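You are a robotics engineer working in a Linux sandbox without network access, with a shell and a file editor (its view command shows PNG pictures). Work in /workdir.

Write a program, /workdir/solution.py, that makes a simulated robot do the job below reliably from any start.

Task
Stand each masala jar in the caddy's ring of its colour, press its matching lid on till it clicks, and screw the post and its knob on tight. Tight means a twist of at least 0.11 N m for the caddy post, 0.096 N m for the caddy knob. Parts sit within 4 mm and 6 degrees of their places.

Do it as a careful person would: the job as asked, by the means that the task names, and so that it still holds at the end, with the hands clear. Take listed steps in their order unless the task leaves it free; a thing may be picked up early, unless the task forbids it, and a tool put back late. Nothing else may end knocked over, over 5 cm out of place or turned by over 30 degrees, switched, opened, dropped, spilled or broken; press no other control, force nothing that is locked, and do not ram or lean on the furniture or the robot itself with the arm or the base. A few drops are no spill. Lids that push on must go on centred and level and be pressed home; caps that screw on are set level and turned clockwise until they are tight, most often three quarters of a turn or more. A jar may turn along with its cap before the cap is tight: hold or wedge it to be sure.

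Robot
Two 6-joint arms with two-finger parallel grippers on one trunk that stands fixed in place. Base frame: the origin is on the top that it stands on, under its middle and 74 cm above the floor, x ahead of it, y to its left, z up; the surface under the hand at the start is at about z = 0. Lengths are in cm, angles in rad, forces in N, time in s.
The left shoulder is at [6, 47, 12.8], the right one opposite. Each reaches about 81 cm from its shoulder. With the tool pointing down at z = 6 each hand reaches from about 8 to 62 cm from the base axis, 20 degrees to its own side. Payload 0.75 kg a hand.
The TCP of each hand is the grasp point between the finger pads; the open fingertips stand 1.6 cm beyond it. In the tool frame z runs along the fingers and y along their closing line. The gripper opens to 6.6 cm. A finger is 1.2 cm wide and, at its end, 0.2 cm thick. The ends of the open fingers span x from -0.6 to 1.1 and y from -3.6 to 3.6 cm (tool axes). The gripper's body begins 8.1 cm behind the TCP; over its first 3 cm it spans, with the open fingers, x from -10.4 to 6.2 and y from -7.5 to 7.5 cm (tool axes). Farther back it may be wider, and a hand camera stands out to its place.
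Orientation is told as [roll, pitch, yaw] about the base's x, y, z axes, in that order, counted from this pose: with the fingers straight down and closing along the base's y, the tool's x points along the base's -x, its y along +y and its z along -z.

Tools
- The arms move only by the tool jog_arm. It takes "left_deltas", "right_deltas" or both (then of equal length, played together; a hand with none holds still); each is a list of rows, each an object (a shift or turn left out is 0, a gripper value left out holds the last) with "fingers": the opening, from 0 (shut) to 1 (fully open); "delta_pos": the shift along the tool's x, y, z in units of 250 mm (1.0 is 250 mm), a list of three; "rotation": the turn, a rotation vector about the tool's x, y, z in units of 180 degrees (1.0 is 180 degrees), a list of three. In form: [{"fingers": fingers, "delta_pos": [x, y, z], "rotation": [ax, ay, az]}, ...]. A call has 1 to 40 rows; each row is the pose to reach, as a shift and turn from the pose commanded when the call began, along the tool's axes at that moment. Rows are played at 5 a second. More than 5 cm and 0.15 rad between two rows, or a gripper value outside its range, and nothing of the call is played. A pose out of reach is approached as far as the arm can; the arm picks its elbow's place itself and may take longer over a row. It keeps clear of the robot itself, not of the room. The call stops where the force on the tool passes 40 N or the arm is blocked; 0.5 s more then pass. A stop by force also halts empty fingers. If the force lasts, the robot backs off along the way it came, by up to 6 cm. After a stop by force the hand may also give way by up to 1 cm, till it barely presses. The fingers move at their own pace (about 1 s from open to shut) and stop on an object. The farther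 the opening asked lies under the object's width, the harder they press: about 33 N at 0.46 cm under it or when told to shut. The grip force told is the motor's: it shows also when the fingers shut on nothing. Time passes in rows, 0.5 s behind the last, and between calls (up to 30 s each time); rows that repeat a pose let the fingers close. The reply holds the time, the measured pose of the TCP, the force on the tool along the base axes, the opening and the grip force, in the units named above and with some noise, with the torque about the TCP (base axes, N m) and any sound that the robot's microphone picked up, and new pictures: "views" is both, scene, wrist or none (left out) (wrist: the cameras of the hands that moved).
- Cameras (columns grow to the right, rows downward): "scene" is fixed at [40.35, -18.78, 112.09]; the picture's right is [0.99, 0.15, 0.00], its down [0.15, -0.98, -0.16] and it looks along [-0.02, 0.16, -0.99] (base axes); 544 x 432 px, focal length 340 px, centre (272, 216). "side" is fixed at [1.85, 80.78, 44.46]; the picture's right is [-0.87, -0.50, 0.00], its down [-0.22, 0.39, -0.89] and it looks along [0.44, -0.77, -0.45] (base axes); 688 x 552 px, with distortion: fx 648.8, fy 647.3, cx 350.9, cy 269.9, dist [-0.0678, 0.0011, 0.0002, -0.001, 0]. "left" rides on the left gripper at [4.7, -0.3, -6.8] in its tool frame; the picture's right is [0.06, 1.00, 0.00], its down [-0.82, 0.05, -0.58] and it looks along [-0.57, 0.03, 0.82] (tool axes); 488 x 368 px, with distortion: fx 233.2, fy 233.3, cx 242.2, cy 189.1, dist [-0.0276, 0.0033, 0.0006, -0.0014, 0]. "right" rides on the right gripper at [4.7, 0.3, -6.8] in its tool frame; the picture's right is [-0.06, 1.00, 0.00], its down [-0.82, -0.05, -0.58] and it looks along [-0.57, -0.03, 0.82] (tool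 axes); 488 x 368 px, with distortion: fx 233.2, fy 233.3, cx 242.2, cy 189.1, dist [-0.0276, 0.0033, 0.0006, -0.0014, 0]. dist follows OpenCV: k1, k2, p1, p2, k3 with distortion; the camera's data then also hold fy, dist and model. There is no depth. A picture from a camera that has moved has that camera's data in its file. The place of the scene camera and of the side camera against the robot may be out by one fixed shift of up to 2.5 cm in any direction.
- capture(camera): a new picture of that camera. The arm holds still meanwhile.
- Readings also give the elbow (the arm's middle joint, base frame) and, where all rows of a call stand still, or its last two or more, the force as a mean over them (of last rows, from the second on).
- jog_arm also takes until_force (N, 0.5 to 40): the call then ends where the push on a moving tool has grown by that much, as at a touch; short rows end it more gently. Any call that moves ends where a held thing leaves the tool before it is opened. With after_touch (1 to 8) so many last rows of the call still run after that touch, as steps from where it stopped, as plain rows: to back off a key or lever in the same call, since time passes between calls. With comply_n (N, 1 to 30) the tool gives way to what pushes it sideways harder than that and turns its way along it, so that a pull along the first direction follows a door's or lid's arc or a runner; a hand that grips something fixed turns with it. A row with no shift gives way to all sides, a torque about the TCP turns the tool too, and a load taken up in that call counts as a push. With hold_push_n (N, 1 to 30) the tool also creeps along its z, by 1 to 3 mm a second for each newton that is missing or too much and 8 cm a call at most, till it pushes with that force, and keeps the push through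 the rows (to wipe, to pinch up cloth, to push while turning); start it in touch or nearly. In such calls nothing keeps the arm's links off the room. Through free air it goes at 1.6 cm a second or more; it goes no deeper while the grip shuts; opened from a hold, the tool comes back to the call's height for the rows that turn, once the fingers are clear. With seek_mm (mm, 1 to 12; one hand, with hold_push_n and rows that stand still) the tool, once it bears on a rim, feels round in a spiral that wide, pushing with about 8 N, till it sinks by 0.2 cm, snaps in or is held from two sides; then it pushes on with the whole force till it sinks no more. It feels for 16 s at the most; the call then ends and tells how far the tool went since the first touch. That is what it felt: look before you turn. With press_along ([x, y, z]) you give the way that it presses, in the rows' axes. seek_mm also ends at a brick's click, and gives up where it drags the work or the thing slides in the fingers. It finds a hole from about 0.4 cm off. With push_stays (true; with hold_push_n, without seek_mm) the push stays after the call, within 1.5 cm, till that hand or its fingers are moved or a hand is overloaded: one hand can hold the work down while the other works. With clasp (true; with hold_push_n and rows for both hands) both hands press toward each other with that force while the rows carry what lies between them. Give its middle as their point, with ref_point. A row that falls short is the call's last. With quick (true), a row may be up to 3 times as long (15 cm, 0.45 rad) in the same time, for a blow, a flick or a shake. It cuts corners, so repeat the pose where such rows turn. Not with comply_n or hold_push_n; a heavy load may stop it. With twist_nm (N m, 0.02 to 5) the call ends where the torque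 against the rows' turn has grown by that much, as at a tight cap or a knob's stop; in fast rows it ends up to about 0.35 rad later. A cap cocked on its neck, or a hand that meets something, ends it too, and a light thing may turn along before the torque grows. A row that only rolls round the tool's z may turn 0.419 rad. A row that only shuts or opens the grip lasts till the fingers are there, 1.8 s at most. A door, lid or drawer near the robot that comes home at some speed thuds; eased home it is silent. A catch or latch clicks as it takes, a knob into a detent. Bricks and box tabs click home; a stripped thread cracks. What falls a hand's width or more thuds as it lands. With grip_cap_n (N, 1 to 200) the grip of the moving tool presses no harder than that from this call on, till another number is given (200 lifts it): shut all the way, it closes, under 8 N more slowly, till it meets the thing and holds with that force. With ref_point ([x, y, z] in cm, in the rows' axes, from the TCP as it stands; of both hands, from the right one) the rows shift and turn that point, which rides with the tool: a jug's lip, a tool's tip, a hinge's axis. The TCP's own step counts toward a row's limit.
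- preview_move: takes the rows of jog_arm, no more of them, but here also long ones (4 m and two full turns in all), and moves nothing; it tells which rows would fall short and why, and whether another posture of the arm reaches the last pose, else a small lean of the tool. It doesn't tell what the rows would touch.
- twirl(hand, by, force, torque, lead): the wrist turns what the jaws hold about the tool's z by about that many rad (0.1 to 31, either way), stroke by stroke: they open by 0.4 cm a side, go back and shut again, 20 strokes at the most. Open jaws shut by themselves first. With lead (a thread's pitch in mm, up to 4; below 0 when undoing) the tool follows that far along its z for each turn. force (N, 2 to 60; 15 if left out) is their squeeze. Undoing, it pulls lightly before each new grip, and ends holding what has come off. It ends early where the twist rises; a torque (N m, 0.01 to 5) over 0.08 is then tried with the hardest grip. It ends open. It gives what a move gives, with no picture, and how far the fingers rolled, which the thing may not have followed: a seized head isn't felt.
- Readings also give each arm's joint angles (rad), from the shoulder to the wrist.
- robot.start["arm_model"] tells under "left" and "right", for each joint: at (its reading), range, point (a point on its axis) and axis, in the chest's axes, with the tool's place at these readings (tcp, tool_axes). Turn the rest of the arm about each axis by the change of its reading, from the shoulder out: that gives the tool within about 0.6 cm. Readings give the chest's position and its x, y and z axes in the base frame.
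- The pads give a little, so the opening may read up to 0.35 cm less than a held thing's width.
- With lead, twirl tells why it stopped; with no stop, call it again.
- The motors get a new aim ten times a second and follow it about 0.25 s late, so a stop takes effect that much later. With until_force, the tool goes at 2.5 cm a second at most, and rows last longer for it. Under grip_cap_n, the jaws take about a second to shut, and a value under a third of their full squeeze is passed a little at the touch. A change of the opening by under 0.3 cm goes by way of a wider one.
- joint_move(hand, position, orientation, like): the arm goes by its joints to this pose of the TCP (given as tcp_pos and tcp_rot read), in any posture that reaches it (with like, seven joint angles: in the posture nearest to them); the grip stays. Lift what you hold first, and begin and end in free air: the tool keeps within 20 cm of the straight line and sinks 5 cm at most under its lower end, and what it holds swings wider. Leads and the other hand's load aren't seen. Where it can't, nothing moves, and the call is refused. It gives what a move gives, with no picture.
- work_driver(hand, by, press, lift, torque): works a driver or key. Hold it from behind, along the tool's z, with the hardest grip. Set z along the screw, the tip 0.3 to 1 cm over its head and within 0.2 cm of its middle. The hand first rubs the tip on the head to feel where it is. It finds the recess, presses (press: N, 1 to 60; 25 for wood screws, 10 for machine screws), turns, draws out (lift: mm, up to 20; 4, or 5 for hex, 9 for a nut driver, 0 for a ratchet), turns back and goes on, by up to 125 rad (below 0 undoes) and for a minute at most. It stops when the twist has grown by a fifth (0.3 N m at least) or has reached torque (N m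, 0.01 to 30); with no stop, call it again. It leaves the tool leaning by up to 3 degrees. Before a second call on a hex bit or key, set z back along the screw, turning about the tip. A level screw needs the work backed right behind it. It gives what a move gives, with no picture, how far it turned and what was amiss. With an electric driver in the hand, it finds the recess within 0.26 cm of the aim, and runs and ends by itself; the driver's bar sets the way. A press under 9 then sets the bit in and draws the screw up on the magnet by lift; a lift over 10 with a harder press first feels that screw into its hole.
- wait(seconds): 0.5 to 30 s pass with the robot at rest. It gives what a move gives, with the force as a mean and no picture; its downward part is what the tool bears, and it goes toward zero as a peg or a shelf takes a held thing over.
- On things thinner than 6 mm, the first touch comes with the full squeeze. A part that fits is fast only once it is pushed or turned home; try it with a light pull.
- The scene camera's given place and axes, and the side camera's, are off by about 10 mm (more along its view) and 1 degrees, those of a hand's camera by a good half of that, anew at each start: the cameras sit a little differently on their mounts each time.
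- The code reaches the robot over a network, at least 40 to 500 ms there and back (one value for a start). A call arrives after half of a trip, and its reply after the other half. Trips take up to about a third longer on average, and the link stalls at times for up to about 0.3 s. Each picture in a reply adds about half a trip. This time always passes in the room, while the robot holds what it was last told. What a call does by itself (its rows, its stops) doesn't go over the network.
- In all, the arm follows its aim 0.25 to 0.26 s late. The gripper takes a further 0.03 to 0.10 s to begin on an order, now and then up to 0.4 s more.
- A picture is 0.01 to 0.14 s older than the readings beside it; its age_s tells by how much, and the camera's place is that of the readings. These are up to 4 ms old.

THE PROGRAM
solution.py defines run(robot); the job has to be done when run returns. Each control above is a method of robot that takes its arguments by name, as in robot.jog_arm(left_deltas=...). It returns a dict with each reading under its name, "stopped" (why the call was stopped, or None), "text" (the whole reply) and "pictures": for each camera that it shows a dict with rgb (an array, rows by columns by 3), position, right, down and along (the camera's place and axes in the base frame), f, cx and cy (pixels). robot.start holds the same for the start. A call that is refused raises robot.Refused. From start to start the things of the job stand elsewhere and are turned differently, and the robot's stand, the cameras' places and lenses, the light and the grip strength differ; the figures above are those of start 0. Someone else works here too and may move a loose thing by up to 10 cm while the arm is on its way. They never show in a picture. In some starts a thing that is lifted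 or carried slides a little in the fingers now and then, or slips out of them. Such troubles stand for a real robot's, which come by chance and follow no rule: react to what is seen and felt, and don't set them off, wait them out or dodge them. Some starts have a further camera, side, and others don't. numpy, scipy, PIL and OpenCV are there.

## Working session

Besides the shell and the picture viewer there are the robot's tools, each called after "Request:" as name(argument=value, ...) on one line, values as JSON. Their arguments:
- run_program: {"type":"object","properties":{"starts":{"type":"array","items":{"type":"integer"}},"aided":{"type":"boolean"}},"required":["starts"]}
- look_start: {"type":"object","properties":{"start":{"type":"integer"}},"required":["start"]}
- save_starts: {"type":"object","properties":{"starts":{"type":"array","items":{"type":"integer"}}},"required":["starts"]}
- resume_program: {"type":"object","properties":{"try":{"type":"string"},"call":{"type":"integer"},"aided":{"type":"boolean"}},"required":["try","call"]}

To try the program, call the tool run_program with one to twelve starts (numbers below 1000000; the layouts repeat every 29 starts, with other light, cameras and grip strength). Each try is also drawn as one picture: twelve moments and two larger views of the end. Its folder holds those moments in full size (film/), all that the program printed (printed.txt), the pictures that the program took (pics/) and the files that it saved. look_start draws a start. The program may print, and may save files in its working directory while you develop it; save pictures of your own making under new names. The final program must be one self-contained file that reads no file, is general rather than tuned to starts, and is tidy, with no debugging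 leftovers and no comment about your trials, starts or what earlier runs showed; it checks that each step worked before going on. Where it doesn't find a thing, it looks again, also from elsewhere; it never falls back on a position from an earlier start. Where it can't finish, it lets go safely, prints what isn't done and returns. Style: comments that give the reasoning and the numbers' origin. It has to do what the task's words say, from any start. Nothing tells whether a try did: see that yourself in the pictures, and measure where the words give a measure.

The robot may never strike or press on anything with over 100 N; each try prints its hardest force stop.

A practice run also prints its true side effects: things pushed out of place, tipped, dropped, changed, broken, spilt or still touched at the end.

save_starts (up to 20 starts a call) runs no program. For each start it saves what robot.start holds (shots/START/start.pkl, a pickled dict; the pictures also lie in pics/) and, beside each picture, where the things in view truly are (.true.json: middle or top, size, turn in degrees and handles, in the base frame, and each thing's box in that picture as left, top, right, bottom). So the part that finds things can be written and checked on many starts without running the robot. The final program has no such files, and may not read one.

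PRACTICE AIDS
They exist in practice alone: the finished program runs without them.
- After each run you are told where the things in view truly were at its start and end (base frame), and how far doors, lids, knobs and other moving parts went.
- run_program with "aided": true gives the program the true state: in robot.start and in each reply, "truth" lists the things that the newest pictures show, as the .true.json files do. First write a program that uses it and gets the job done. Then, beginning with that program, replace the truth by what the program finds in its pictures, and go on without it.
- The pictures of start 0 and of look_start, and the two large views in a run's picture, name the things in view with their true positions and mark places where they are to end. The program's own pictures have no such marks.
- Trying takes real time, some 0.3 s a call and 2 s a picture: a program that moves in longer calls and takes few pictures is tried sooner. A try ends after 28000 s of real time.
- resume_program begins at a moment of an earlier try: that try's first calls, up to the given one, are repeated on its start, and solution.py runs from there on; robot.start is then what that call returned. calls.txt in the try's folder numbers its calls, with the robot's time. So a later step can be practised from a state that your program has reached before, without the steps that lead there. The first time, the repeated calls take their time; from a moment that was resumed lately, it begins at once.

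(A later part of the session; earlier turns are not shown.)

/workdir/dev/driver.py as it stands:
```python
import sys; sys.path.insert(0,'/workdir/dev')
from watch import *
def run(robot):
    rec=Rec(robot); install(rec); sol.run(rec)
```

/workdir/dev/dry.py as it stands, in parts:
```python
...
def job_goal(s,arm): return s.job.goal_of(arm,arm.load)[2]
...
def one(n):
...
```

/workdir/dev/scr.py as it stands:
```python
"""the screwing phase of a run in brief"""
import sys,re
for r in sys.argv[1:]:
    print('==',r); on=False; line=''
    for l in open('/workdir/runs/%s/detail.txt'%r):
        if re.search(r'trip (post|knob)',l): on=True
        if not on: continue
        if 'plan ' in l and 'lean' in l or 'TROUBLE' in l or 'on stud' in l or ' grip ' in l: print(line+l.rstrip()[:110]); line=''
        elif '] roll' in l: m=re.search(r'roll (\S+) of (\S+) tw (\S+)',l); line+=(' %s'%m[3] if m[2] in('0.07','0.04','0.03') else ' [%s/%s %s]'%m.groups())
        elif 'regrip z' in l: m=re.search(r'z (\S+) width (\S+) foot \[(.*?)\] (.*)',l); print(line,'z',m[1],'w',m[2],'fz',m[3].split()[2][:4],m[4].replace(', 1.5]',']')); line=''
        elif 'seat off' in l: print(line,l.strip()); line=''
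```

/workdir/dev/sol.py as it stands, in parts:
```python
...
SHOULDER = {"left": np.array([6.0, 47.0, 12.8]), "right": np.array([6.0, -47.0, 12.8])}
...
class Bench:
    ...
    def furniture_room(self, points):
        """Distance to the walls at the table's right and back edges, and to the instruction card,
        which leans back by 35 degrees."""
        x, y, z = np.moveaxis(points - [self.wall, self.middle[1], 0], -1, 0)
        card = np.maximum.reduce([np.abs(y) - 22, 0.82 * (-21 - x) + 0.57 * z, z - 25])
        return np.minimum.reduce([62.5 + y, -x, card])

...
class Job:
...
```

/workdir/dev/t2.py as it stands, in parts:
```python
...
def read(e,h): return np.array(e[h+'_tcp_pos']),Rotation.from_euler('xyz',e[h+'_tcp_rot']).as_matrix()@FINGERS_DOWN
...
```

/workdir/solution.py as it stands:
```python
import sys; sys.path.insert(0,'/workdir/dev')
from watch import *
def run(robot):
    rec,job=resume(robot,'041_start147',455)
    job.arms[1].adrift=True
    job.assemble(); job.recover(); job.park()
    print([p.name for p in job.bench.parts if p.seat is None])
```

```bash
cd /workdir; cat dev/dry.py; cat dev/lay.py | head -40; ls tmp shots | head -80
```

```text
"""Kinematic dry run: perfect perception, exact arm.  Checks limits and room along every row."""
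import sys,pickle,io,contextlib,time; sys.path.insert(0,'/workdir/dev')
import sol; from sol import *
from lay import things
np.set_printoptions(precision=2,suppress=True,linewidth=200)
class Refused(Exception): pass
class Mock:
    Refused=Refused
    def __init__(s,n):
        s.start=pickle.load(open('/workdir/shots/%d/start.pkl'%(n%29),'rb')); s.r=dict(s.start); s.t=0; s.calls=0
        s.pose={h:(np.array(s.r[h+'_tcp_pos']),Rotation.from_euler('xyz',s.r[h+'_tcp_rot']).as_matrix()@FINGERS_DOWN) for h in SHOULDER}
        s.notes=[]; s.job=None; s.part=None; s.turned=0; s.worst=(9,''); s.high=0
    def jog_arm(s,views=None,twist_nm=None,grip_cap_n=None,**k):
        (key,rows),=k.items(); h=key.split('_')[0]; p0,a0=last=s.pose[h]; s.calls+=1; stopped=None
        arm=[a for a in s.job.arms if a.side==h][0]; stack=[]; f=sys._getframe(1)
        while f: stack.append(f.f_code.co_name); f=f.f_back
        who='/'.join(x for x in stack[::-1] if x not in('<module>','one','trip','move','swing','steer','centre','work','mount'))
        assert len(rows)<=40
        for i,row in enumerate(rows):
            p,a=p0+a0@np.array(row['delta_pos'])*25,a0@turn(np.array(row['rotation'])*np.pi)
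            assert np.linalg.norm(p-last[0])<5.0001 and np.linalg.norm(turn_vector(last[1].T@a))<.15001,(who,i)
            q=inverse(h,p,a); ql=inverse(h,*last)
            if (q<JOINT_LOW-[0,0,.03,0,0,0]).any() or (q>JOINT_HIGH).any() or np.abs(q-ql).max()>.6: s.notes.append('LIMIT %s %s %s %s'%(s.part and s.part.name,who,q,ql))
            if 'fingers' in row:
                w=row['fingers']*OPEN; s.r[h+'_width']=max(w,s.part.shape.width) if w<.01 else w
            b=s.job.bench
            if b is not None:
                tp=arm.to_true(p,a); load=np.zeros((0,4))
                if arm.load and 'travel' in who: load=np.c_[arm.foot+circles(np.zeros((1,3)),arm.load.shape.radius,8)[0]@arm.load_axes.T,np.zeros(8)]
                if arm.load and 'travel' in who and (i<3 or len(rows)-i<4): load=np.zeros((0,4))
                skip=s.part if (arm.load or 'travel' not in who) else None
                room=b.arm_room(arm,[tp],s.r[h+'_width'],skip,0,load)[0]
                if room<s.worst[0]: s.worst=(round(room,2),'%s %s row %d/%d %s'%(s.part and s.part.name,who,i,len(rows),why(b,arm,tp,s.r[h+'_width'],skip,load)))
                if 'travel' in who and 'overview' not in who: s.high=max(s.high,p[2])
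            last=p,a; s.t+=.2
            if 'screw' in who and 'regrip' not in who:
                s.turned+=.145
                if twist_nm and s.turned>17: stopped='twist'; break
            if 'screw' not in who: s.turned=0
        s.t+=.7+.2*(views is not None); s.pose[h]=last
        s.r[h+'_tcp_pos']=list(last[0]); s.r[h+'_tcp_rot']=list(Rotation.from_matrix(last[1]@FINGERS_DOWN).as_euler('xyz'))
        s.r[h+'_ft_torque']=list(-last[1][:,2]*(.04+max(s.turned-17,0)*.45)); s.r[h+'_force']=[0,0,6 if 'bear_down' in who and arm.at(arm.foot)[2]<job_goal(s,arm)+.8 or 'find_thread' in who and 'bear' not in who and 'centre' not in who else 0]; s.r.update(stopped=stopped,text='heard: snap' if 'press_lid' in who else '',t=s.t)
        return dict(s.r)
def job_goal(s,arm): return s.job.goal_of(arm,arm.load)[2]
def why(b,arm,tp,w,skip,load):
    balls=np.vstack([hand_points(w),load]); P=tp[0]+balls[:,:3]@tp[1].T; r=b.room(P[:,None],balls[:,3:],skip); k=r.argmin(); q=inverse(arm.side,*tp)
    el=tp[0]; e=b.elbow_room(arm,[tp])[0]
    if e<r[k]: return 'elbow %s q %s'%(el,q)
    near=[p.name for p in b.parts if p is not skip and apart(p.place,P[k])<p.shape.radius+balls[k,3]+r[k]+.1]
    return 'ball %s at %s furn %.1f %s'%(balls[k,:3],P[k],b.furniture_room(P[k]),near)
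class V:
    def mask(s,p): pass
def view(arm):
    v=V(); v.tcp,v.tool=arm.pose; v.eye=v.tcp; return v
def fit(views,outline,place,axes,*a,**k):
    f=Fit(place,axes); f.support=.9; f.count=200; f.spread=np.full(6,.01); return f
sol.Arm.view=view; Job.vantage0=Job.vantage; sol.fit_outline=fit; Job.spot=lambda s,arm,part,view:True; sol.scan=lambda *a:[]
Job.measure_caddy=lambda s,arm,view,*a,**k:True; sol.fit_close=lambda v,sh,p:fit(0,0,p,LEVEL); Job.vantage=lambda s,arm,axes:arm.within_reach(s.goal_of(arm,arm.load)*[1,1,0]+SEATS[arm.load.shape][2]*UP-axes@arm.foot,axes)
Job.measure_load=lambda s,arm,view,**k:(arm.load.shape,arm.at(arm.foot),LEVEL)
def one(n):
    g=np.random.default_rng(n); R=Mock(n); job=R.job=Job(R); T=things(n%29)
    c=[t for t in T if 'caddy' in t['name']][0]; mid=np.array(c['centre'])*[1,1,0]; b=Bench(mid)
    for arm in job.arms: arm.offsets=np.radians(g.normal(size=6)*[.2,.6,.6,2,2,2]); arm.caddy=(mid,about_z(np.radians(c['yaw'])+(n>=29)*g.uniform(0,6.3)))
    job.arms[1].caddy=job.arms[0].caddy
    for sh in (JAR,LID):
        P=[np.r_[t['centre'][:2],t['foot_top_z'][0]] for t in T if t['name'].endswith(sh.name)]
        for p,i in zip(P,g.permutation(8)): b.part(sh,COLOURS[i]).place=p
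    for p in b.parts:
        while p.place is None:
            b.wall=68.7 if n%29 in(1,12,13) else 73.7; x=np.array([g.uniform(6,66),mid[1]+g.choice([-1,1])*g.uniform(20,57),.2])
            if b.is_table(x) and b.furniture_room(x)>5 and 13.5<min(apart(x,s) for s in SHOULDER.values())<62.5 and all(q.place is None or apart(q.place,x)>8.5 for q in b.parts): p.place=x
    for a in job.arms[::-1]: a.swing(*job.parking(a)); a.parked=True
    job.bench=b; b.wall=68.7 if n%29 in(1,12,13) else 73.7
    for arm in job.arms:
        job.overview(arm); job.overview(arm,1)
    R.t=0; trips=0; t=time.time()
    for part in job.order():
        R.part=part
        try:
            for k in range(4):
                if part.seat is None:
                    with contextlib.redirect_stdout(io.StringIO()): job.trip(part)
                    trips+=1
            assert part.seat is not None
        except Trouble as e:
            R.notes.append('TROUBLE %s %s %s'%(part.name,part.place,e)); part.seat=job.seat_of(part); part.place=job.goal_of(job.arms[0],part)
            for a in job.arms: a.load=None
    job.use(None)
    print(n,'trips',trips,'t %.0f'%R.t,'calls',R.calls,'high %.0f'%R.high,'room',*R.worst,*['\n   '+x for x in R.notes[:3]],flush=True)
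if __name__=='__main__':
    for n in range(int(sys.argv[1]),int(sys.argv[2])): one(n)
import sys,json,glob; sys.path.insert(0,'/workdir/dev')
from dv import *
def things(n):
    T={}
    for f in glob.glob('/workdir/shots/%d/pics/*.true.json'%n):
        j=json.load(open(f)); j=j if isinstance(j,list) else j.get('things',j)
        for t in j: T[(t['name'],tuple(t['centre']))]=t
    return list(T.values())
if __name__=='__main__':
    im=np.full((800,1500,3),255,np.uint8); px=lambda p:(int(750-p[1]*10),int(750-p[0]*10))
    for n in range(29):
        T=things(n); c=[np.array(t['centre']) for t in T if 'caddy' in t['name']]
        P=np.array([t['centre'] for t in T if 'jar' in t['name']])
        d=[apart(c[0],SHOULDER[s]) for s in SHOULDER] if c else [0,0]
        r=apart(P,SHOULDER['right']); k=r.argmin()
        print(n,len(T),c[0][:2] if c else None,'dist %.1f %.1f'%tuple(d),'nearest right r %.1f bearing %.0f'%(r[k],np.degrees(bearing(P[k]-SHOULDER['right']))),'ymin %.1f ymax %.1f'%(P[:,1].min(),P[:,1].max()),'mid',[tuple(p[:2]) for p in P.tolist() if abs(p[1])<15 and p[0]<28])
        for t in T:
            col=(0,0,0) if 'caddy' in t['name'] else (255,0,0) if 'lid' in t['name'] else (0,0,255)
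            cv2.circle(im,px(t['centre']),8 if t['foot_top_z'][0]<.2 else 4,col,-1 if t['foot_top_z'][0]>.2 else 1)
    for s in SHOULDER.values(): cv2.circle(im,px(s),20,(0,128,0),2); cv2.circle(im,px(s),550,(0,128,0),1)
    cv2.imwrite('/workdir/tmp/lay.png',cv2.resize(im,None,fx=.6,fy=.6,interpolation=cv2.INTER_AREA))
shots:
0
1
10
11
12
13
14
15
16
17
18
19
2
20
21
22
23
24
25
26
27
28
3
4
5
6
7
8
9

tmp:
D.pkl
D2.pkl
F.pkl
a.png
b.png
c.png
cal3.pkl
colours.pkl
d.png
d0.txt
d1.txt
lay.png
m.jpg
m0.png
m1.png
m2.png
m3.png
m4.png
place_a.pkl
place_b.pkl
src_039
src_041
```

```bash
cd /workdir; python3 - <<'EOF'
s=open('dev/dry.py').read()
s=s.replace("def job_goal(","    def joint_move(s,hand,position,orientation,like): return dict(s.r)\ndef job_goal(")
s=s.replace("b.furniture_room(x)>5","b.furniture_room(x)>2.4")
s=s.replace("x=np.array([g.uniform(6,66),mid[1]+g.choice([-1,1])*g.uniform(20,57),.2])","x=np.array([g.uniform(6,66),mid[1]+g.choice([-1,1])*g.uniform(20,57),.2]) if n%2 else np.array([g.uniform(54,67),mid[1]+g.choice([-1,1])*g.uniform(24,34),.2])")
s=s.replace("for s in SHOULDER.values())<62.5","for s in SHOULDER.values())<63")
s=s.replace("f.spread=np.full(6,.01); ","")
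open('dev/dry.py','w').write(s)
EOF
cd dev; (timeout 550 python3 dry.py 0 15 > /tmp/d0.txt 2>&1 &  timeout 550 python3 dry.py 15 29 > /tmp/d1.txt 2>&1; wait); cut -c1-230 /tmp/d0.txt /tmp/d1.txt
```

```text
0 trips 22 t 699 calls 408 high 29 room 0.92 pink lid put_down/travel row 2/22 ball [ 6.2  1.2 -6.2] at [ 16.41 -47.2   20.58] furn 11.5 []
1 trips 19 t 686 calls 400 high 30 room 1.06 post put_down/travel row 1/30 ball [ 3.  -7.5 -8.1] at [ 66.94 -35.43  26.18] furn 1.8 [] 
   TROUBLE post [33.2  -2.3   1.39] the post seems to sit 0.4 cm and 0 degrees off 
   TROUBLE knob [33.2  -2.3  11.89] the knob seems to sit 0.4 cm and 0 degrees off
2 trips 21 t 728 calls 425 high 30 room 1.04 knob put_down row 0/1 ball [-3.   7.5 -8.1] at [8.77 5.33 8.62] furn 40.9 [] 
   TROUBLE post [39.6  -6.5   1.39] the post seems to sit 0.4 cm and 0 degrees off 
   TROUBLE knob [39.6  -6.5  11.89] the knob seems to sit 0.4 cm and 0 degrees off
3 trips 23 t 741 calls 433 high 31 room 1.11 red lid let_go row 0/1 ball [0.8  1.76 1.62] at [44.44 -2.06  8.71] furn 11.7 ['red jar'] 
   TROUBLE knob [39.51  3.5  11.89] the knob seems to sit 0.4 cm and 0 degrees off
4 trips 21 t 705 calls 411 high 29 room 0.99 knob put_down row 0/1 ball [-3.  -7.5 -8.1] at [23.6  -0.41 11.24] furn 30.3 ['purple lid'] 
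   TROUBLE knob [38.1   3.9  11.89] the knob seems to sit 0.4 cm and 0 degrees off
5 trips 23 t 788 calls 457 high 31 room 0.49 knob screw/draw_in row 0/1 ball [-0.3   1.95  1.62] at [39.9  -0.78 13.54] furn 18.2 ['post'] 
   TROUBLE post [39.6  -1.5   1.39] the post seems to sit 0.4 cm and 0 degrees off 
   TROUBLE knob [38.88 -2.51 11.89] the knob seems to sit 0.4 cm and 0 degrees off
15 trips 20 t 720 calls 419 high 31 room 0.37 knob screw/draw_in row 0/1 ball [-0.3   1.95  1.62] at [39.73 -0.66 13.54] furn 18.3 ['post'] 
   TROUBLE post [39.49 -1.4   1.39] the post seems to sit 0.4 cm and 0 degrees off 
   TROUBLE knob [38.73 -2.38 11.89] the knob seems to sit 0.4 cm and 0 degrees off
16 trips 21 t 694 calls 409 high 30 room 0.35 knob pick row 0/1 ball [-2.   -5.58 -3.3 ] at [56.99 26.28  6.78] furn 0.3 [] 
   TROUBLE post [35.    4.1   1.39] the post seems to sit 0.4 cm and 0 degrees off
17 trips 22 t 726 calls 424 high 29 room 1.07 pink lid let_go row 0/1 ball [ 0.8  -1.76  1.62] at [47.12 -1.5   8.67] furn 9.5 ['pink jar'] 
   TROUBLE post [39.6  -6.5   1.39] the post seems to sit 0.4 cm and 0 degrees off
18 trips 22 t 748 calls 436 high 32 room 0.72 orange lid pick row 0/1 ball [-10.4   2.5  -9.5] at [ 63.91 -29.92  17.84] furn 1.4 [] 
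   TROUBLE post [39.6  -6.5   1.39] the post seems to sit 0.4 cm and 0 degrees off 
   TROUBLE knob [39.6  -6.5  11.89] the knob seems to sit 0.4 cm and 0 degrees off
19 trips 23 t 736 calls 434 high 30 room 0.95 knob put_down/let_go row 2/3 ball [ 3.   7.5 -8.1] at [ 8.5  -3.84  9.82] furn 41.8 [] 
   TROUBLE post [ 39.6  -11.5    1.39] the post seems to sit 0.4 cm and 0 degrees off
20 trips 21 t 733 calls 424 high 30 room 1.04 purple lid pick row 0/1 ball [ 6.2 -1.2 -6.2] at [  9.39 -37.02  14.73] furn 32.0 [] 
   TROUBLE post [39.6  -6.5   1.39] the post seems to sit 0.4 cm and 0 degrees off 
   TROUBLE knob [39.6  -6.5  11.89] the knob seems to sit 0.4 cm and 0 degrees off
21 trips 20 t 693 calls 407 high 30 room 0.65 knob screw/draw_in row 0/1 ball [-0.3   1.95  1.62] at [39.9  -0.78 13.54] furn 18.2 ['post'] 
   TROUBLE knob [38.88 -2.51 11.89] the knob seems to sit 0.4 cm and 0 degrees off
22 trips 21 t 693 calls 409 high 30 room 1.04 knob put_down row 0/1 ball [-3.   7.5 -8.1] at [7.64 5.54 8.62] furn 41.9 [] 
   TROUBLE post [37.9  -6.1   1.39] the post seems to sit 0.4 cm and 0 degrees off
23 trips 19 t 612 calls 367 high 31 room 0.99 knob put_down row 0/1 ball [-3.   7.5 -8.1] at [23.6   0.72 11.24] furn 30.3 ['purple jar', 'purple lid']
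```

```bash
cd /workdir/dev; cat > t46.py <<'EOF'
import dry,sol,time,sys,collections
tr=sol.Job.travel; T=[]
def travel(self,arm,*a,**k):
    t=time.time(); r=tr(self,arm,*a,**k); T.append((round(time.time()-t,1),sys._getframe(1).f_code.co_name)); return r
sol.Job.travel=travel
t=time.time(); dry.one(2); print(time.time()-t,sum(x[0] for x in T),sorted(T)[::-1][:25])
EOF
python3 t46.py
```

```text
2 trips 21 t 728 calls 425 high 30 room 1.04 knob put_down row 0/1 ball [-3.   7.5 -8.1] at [8.77 5.33 8.62] furn 40.9 [] 
   TROUBLE post [39.6  -6.5   1.39] the post seems to sit 0.4 cm and 0 degrees off 
   TROUBLE knob [39.6  -6.5  11.89] the knob seems to sit 0.4 cm and 0 degrees off
65.1433207988739 5.7 [(2.1, 'put_down'), (0.7, 'put_down'), (0.6, 'bring_over'), (0.2, 'put_down'), (0.2, 'bring_over'), (0.2, 'bring_over'), (0.2, 'bring_over'), (0.1, 'put_down'), (0.1, 'pick'), (0.1, 'bring_over'), (0.1, 'bring_over'), (0.1, 'bring_over'), (0.1, 'bring_over'), (0.1, 'bring_over'), (0.1, 'bring_over'), (0.1, 'bring_over'), (0.1, 'bring_over'), (0.1, 'bring_over'), (0.1, 'bring_over'), (0.1, 'bring_over'), (0.1, 'bring_over'), (0.1, 'bring_over'), (0.0, 'use'), (0.0, 'use'), (0.0, 'use')]
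```

```bash
cd /workdir; sed -i 's/^Job.measure_load=/Job.check_seat=lambda s,arm,part,view:(setattr(part,"seat",s.seat_of(part)),setattr(part,"place",s.goal_of(arm,part)))\nJob.measure_load=/' dev/dry.py; cd dev; nohup python3 dry.py 6 15 > /tmp/d0.txt 2>&1 &
sleep 1
```

```text
(no output)
```

Request:
resume_program(try="041_start147", call=455)

```text
start 147: the program ran to its end; ended at 1061 s after 104 calls; force stops 0; side effects: none; picture: runs/043_start147/film.png
truly, at the start (base frame, cm): spice caddy middle [39.6, -6.5, 1.5], turned -90.0 degrees; masala jar middle [14.7, -20.1, 3.2], turned -104.0 degrees; masala jar middle [39.0, 17.3, 3.6], turned 126.0 degrees; masala jar middle [38.3, 31.9, 3.6], turned 75.0 degrees; masala jar middle [41.3, -37.5, 3.6], turned 57.0 degrees; masala jar middle [41.0, 47.6, 3.2], turned 117.0 degrees; masala jar middle [26.1, -60.6, 3.2], turned 83.0 degrees; masala jar middle [16.1, 25.9, 3.2], turned 73.0 degrees; masala jar middle [46.9, -25.5, 3.6], turned -170.0 degrees; masala jar lid middle [27.3, 24.0, 1.9], turned -90.0 degrees; masala jar lid middle [38.7, -56.3, 1.5], turned -84.0 degrees; masala jar lid middle [27.9, -26.9, 1.9], turned 13.0 degrees; masala jar lid middle [25.2, 43.0, 1.5], turned -15.0 degrees; masala jar lid middle [30.8, -38.3, 1.9], turned -154.0 degrees; masala jar lid middle [27.3, 33.5, 1.9], turned -90.0 degrees; masala jar lid middle [38.3, -26.1, 1.9], turned 91.0 degrees
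truly, at the end (base frame, cm): spice caddy middle [39.5, -6.6, 1.5], turned -90.0 degrees; masala jar middle [48.7, -6.6, 4.4], turned -102.0 degrees; masala jar middle [46.1, -13.0, 4.4], turned 33.0 degrees; masala jar middle [39.4, -15.6, 4.4], turned -15.0 degrees; masala jar middle [30.3, -6.6, 4.4], turned 29.0 degrees; masala jar middle [33.2, -0.2, 4.4], turned 66.0 degrees; masala jar middle [39.5, 2.4, 4.4], turned 87.0 degrees; masala jar lid middle [48.7, -6.6, 8.6], turned -150.0 degrees; masala jar lid middle [46.1, -13.0, 8.6], turned -28.0 degrees; masala jar lid middle [39.4, -15.6, 8.6], turned 11.0 degrees; masala jar lid middle [33.0, -13.0, 8.6], turned -105.0 degrees; masala jar lid middle [30.3, -6.6, 8.6], turned -115.0 degrees; masala jar lid middle [33.2, -0.2, 8.6], turned -117.0 degrees; masala jar lid middle [39.5, 2.4, 8.6], turned 117.0 degrees; masala jar lid middle [45.9, -0.1, 8.6], turned -83.0 degrees; caddy knob middle [39.5, -6.6, 14.0], turned 107.0 degrees
[]
```

View /workdir/runs/043_start147/film.png

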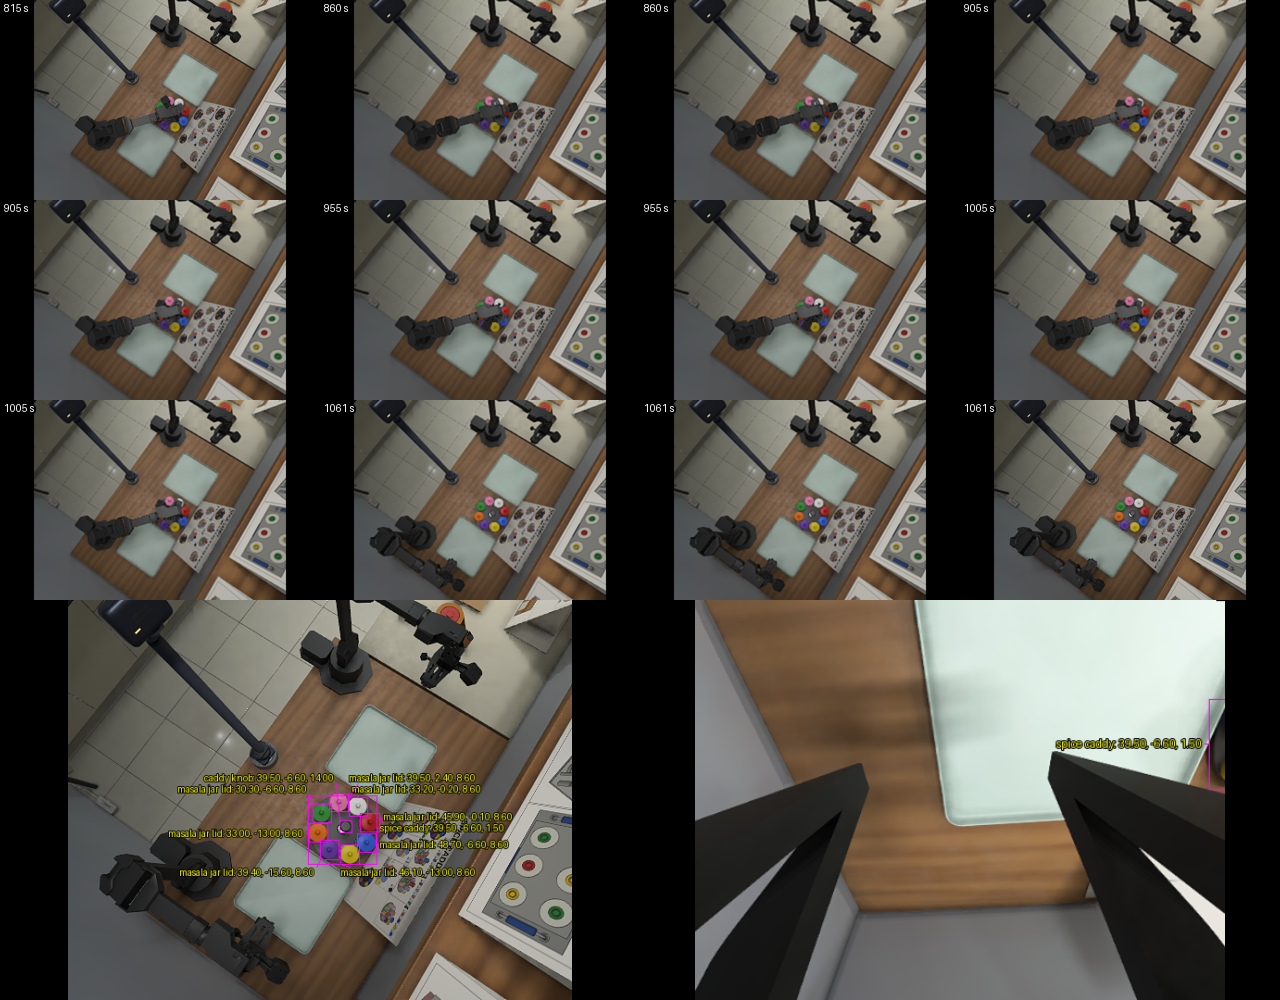

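```bash
cd /workdir; python3 dev/scr.py 043_start147 041_start147 041_start148 041_start120 041_start122 | cut -c1-200; cut -c1-200 /tmp/d0.txt
```

```text
== 043_start147
  plan right lean 0.70 yaws 1.31 1.71 from [ 65.647 -31.081   0.2  ] wait [16.    -0.167  0.   ]
  width 3.57 grip 32.2
  plan right lean 0.00 yaws 1.36 0.89 from [15.987 -0.128  0.075] wait None
  width 3.61 grip 33.1
  on stud z 0.52
 [2.40/2.40 -0.017] z 0.56 w 3.65 fz 3.48 []
 [5.00/5.00 -0.029] z 0.46 w 3.64 fz 2.83 []
 [4.90/4.90 -0.002] z 0.42 w 3.65 fz 3.54 []
 [4.90/4.90 -0.022] z 0.31 w 3.59 fz 3.07 []
 [4.80/4.80 0.011] z 0.32 w 3.62 fz 3.01 []
 [5.00/5.00 0.014] z 0.21 w 3.65 fz 3.73 []
 [4.90/4.90 -0.041] z 0.11 w 3.61 fz 3.32 []
 [4.80/4.80 -0.033] z 0.07 w 3.67 fz 3.27 []
 [0.92/5.00 -0.163] z -0.05 w 3.63 fz 3.51 []
 0.088 0.139 0.103 0.181 0.167 0.173 0.168 0.306 seat off [ 0.039 -0.143  0.   ] tilt 0.0
== 041_start147
  plan left lean 0.00 yaws -0.30 -1.36 from [46.612 34.484  0.2  ] wait [16.    -0.167  0.   ]
  width 1.69 grip 32.9
  plan right lean 0.00 yaws 1.35 0.88 from [16.282 -0.322 -0.042] wait None
  width 1.66 grip 33.5
  on stud z 0.38
 [2.50/2.50 -0.013] z 0.35 w 1.64 fz 8.51 []
 [4.90/4.90 -0.019] z 0.29 w 1.69 fz 8.32 []
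 [4.80/4.80 0.024] z 0.19 w 1.66 fz 8.02 []
 [5.00/5.00 -0.009] z 0.12 w 1.65 fz 8.37 []
 [1.54/4.90 -0.155] z 0.09 w 1.64 fz 8.49 []
 -0.002 0.060 0.109 0.087 0.089 0.117 0.153 0.131 0.171 0.187 0.159 0.146 0.178 0.206 0.214 0.235 0.153 0.148 0.174 0.149 seat off [-0.016 -0.011  0.   ] tilt 0.0
  plan right lean 0.70 yaws 1.31 1.71 from [ 65.647 -31.081   0.2  ] wait [16.    -0.167  0.   ]
  TROUBLE in pick the right arm fell short of its aim
  TROUBLE in trip the right arm fell short of its aim
  plan right lean 0.70 yaws 1.31 1.71 from [ 65.647 -31.081   0.2  ] wait [16.    -0.167  0.   ]
  plan right lean 0.85 yaws 1.14 1.71 from [ 66.016 -30.814  -0.13 ] wait [16.    -0.167  0.   ]
  plan right lean 0.85 yaws 1.14 1.71 from [ 66.07  -30.864  -0.187] wait [16.    -0.167  0.   ]
  plan right lean 0.85 yaws 1.31 1.71 from [ 65.808 -30.921   0.2  ] wait [16.    -0.167  0.   ]
  plan right lean 0.70 yaws 1.31 1.71 from [ 65.591 -31.191   0.2  ] wait [16.    -0.167  0.   ]
  plan right lean 0.70 yaws 1.31 1.71 from [ 65.557 -30.997   0.2  ] wait [16.    -0.167  0.   ]
  plan left lean 0.18 yaws 0.34 -1.36 from [54.435  5.681  2.749] wait [16.    -0.167  0.   ]
  TROUBLE in pick the fingers shut to 0.0 cm, which is not the knob's width
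  TROUBLE in trip the fingers shut to 0.0 cm, which is not the knob's width
  TROUBLE in plan no hand can get at the knob and its seat
  TROUBLE in trip no hand can get at the knob and its seat
  TROUBLE in plan no hand can get at the knob and its seat
  TROUBLE in trip no hand can get at the knob and its seat
  TROUBLE in plan no hand can get at the knob and its seat
  TROUBLE in trip no hand can get at the knob and its seat
  TROUBLE in plan no hand can get at the knob and its seat
  TROUBLE in trip no hand can get at the knob and its seat
  TROUBLE in plan no hand can get at the knob and its seat
  TROUBLE in trip no hand can get at the knob and its seat
  TROUBLE in plan no hand can get at the knob and its seat
  TROUBLE in trip no hand can get at the knob and its seat
== 041_start148
  plan left lean 0.00 yaws -0.31 -0.90 from [23.578 41.46   0.2  ] wait None
  width 1.68 grip 20.1
  on stud z 0.39
 [2.40/2.40 -0.005] z 0.32 w 1.69 fz 8.24 []
 [5.00/5.00 -0.004] z 0.25 w 1.68 fz 8.80 []
 [4.90/4.90 0.045] z 0.17 w 1.66 fz 7.90 []
 [4.90/4.90 -0.008] z 0.12 w 1.70 fz 8.30 []
 [1.86/4.90 -0.169] z 0.08 w 1.69 fz 8.31 []
 0.091 0.093 0.115 0.125 0.089 0.137 0.138 0.088 0.108 0.086 0.057 0.019 0.037 seat off [-0.013  0.02   0.   ] tilt 0.0
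  plan right lean 0.06 yaws 0.51 1.34 from [ 59.803 -27.97    0.2  ] wait [17.    -0.051  0.   ]
  width 3.65 grip 20.2
  plan left lean 0.06 yaws -1.34 -0.90 from [17.029  0.284  0.004] wait None
  width 3.66 grip 19.8
  on stud z 0.58
 [2.40/2.40 0.027] z 0.54 w 3.65 fz 3.04 []
 [4.90/4.90 0.006] z 0.50 w 3.63 fz 3.29 []
 [4.90/4.90 0.037] z 0.44 w 3.64 fz 3.23 []
 [4.90/4.90 -0.006] z 0.31 w 3.68 fz 2.97 []
 [4.90/4.90 -0.009] z 0.24 w 3.66 fz 3.52 []
 [4.90/4.90 0.002] z 0.15 w 3.68 fz 3.66 []
 [4.90/4.90 0.016] z 0.10 w 3.63 fz 3.09 []
 [4.90/4.90 0.012] z 0.07 w 3.64 fz 2.96 []
 [0.88/4.90 -0.052] z 0.02 w 3.66 fz 3.83 []
 0.089 0.077 0.097 0.167 0.137 0.088 0.129 0.143 0.166 0.127 0.197 0.169 0.175 0.156 0.133 0.217 0.386  TROUBLE in trip the left arm fell short of its aim
  plan left lean 0.06 yaws -0.90 -0.90 from [40.096  4.151 12.396] wait None
  width 3.68 grip 20.5
 [0.04/2.40 -0.034] z 0.05 w 3.68 fz 3.35 []
 0.217 0.178 0.207 0.318 seat off [-0.083 -0.135  0.   ] tilt 0.0
== 041_start120
  plan left lean 0.00 yaws -0.29 -0.93 from [45.284 35.359  0.2  ] wait None
  width 1.65 grip 33.0
  on stud z 0.35
 [2.50/2.50 0.026] z 0.32 w 1.64 fz 7.99 []
 [4.80/4.80 -0.006] z 0.20 w 1.68 fz 8.39 []
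 [5.00/5.00 -0.071] z 0.12 w 1.63 fz 8.45 []
 [4.80/4.80 0.007] z 0.08 w 1.67 fz 8.41 []
 [1.62/4.90 -0.174] z -0.02 w 1.66 fz 8.71 []
 0.044 0.094 0.104 0.104 0.136 0.116 0.115 0.155 0.195 0.164 0.185 0.206 0.186 0.195 0.224 0.215 0.175 0.144 0.135 0.145 seat off [-0.     0.004  0.   ] tilt 0.0
  plan right lean 0.00 yaws 0.37 1.36 from [ 57.013 -27.311   0.2  ] wait [16.    -0.277  0.   ]
  width 3.66 grip 33.4
  plan left lean 0.00 yaws -1.36 -0.93 from [16.097 -0.139 -0.027] wait None
  width 3.6 grip 32.9
  on stud z 0.58
 [2.40/2.40 0.044] z 0.55 w 3.63 fz 3.47 []
 [4.90/4.90 0.018] z 0.43 w 3.64 fz 4.05 []
 [4.90/4.90 0.011] z 0.40 w 3.60 fz 3.29 []
 [4.90/4.90 0.001] z 0.36 w 3.66 fz 3.63 []
 [4.90/4.90 -0.008] z 0.20 w 3.62 fz 3.28 []
 [4.90/4.90 -0.040] z 0.15 w 3.66 fz 3.16 []
 [4.90/4.90 0.017] z 0.03 w 3.61 fz 2.97 []
 [4.90/4.90 0.002] z 0.01 w 3.65 fz 3.16 []
 [0.91/4.90 0.007] z -0.03 w 3.65 fz 2.99 []
 0.069 0.121 0.113 0.164 0.142 0.155 0.175 0.206 0.356 seat off [-0.072 -0.158  0.   ] tilt 0.0
== 041_start122
  plan left lean 0.00 yaws 0.14 -0.93 from [52.145 53.708  0.2  ] wait None
  width 1.65 grip 24.4
  on stud z 0.36
 [2.50/2.50 -0.031] z 0.36 w 1.70 fz 8.24 []
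 [4.90/4.90 -0.006] z 0.25 w 1.67 fz 7.98 []
 [4.90/4.90 0.036] z 0.13 w 1.68 fz 8.49 []
 [4.90/4.90 -0.013] z 0.07 w 1.68 fz 8.50 []
 [1.51/4.90 -0.136] z 0.03 w 1.66 fz 8.76 []
 0.031 0.086 0.075 0.053 0.115 0.122 0.135 0.115 0.153 0.158 0.207 0.152 0.185 0.115 0.144 0.128 0.103 0.094 0.079 0.050 seat off [-0.011 -0.007  0.   ] tilt 0.0
  plan right lean 0.00 yaws 0.14 1.36 from [ 57.481 -39.994   0.2  ] wait [16.    -0.349  0.   ]
  width 3.63 grip 24.7
  plan left lean 0.00 yaws -1.36 -0.93 from [15.973 -0.001  0.066] wait None
  width 3.64 grip 25.2
  on stud z 0.55
 [2.40/2.40 -0.009] z 0.57 w 3.67 fz 3.35 []
 [4.90/4.90 0.014] z 0.50 w 3.65 fz 3.32 []
 [4.90/4.90 -0.006] z 0.36 w 3.61 fz 3.22 []
 [4.90/4.90 -0.019] z 0.31 w 3.67 fz 3.52 []
 [4.90/4.90 0.015] z 0.31 w 3.62 fz 2.90 []
 [4.90/4.90 -0.024] z 0.18 w 3.65 fz 3.35 []
 [4.90/4.90 -0.012] z 0.08 w 3.63 fz 3.30 []
 [4.90/4.90 -0.010] z -0.01 w 3.67 fz 3.00 []
 [0.95/4.90 -0.075] z -0.01 w 3.67 fz 3.03 []
 0.118 0.106 0.171 0.133 0.137 0.151 0.170 0.172 0.174 0.174 0.219 0.379 seat off [ 0.003 -0.063  0.   ] tilt 0.0
```

```bash
cd /workdir; cp dev/driver.py solution.py; rm -rf tmp/src_044; cp -r src tmp/src_044; pgrep -fa dry.py; cat /tmp/d0.txt | cut -c1-200; rm -f runs/0[0-2]*/log*.pkl runs/042*/log*.pkl
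```

```text
(no output)
```

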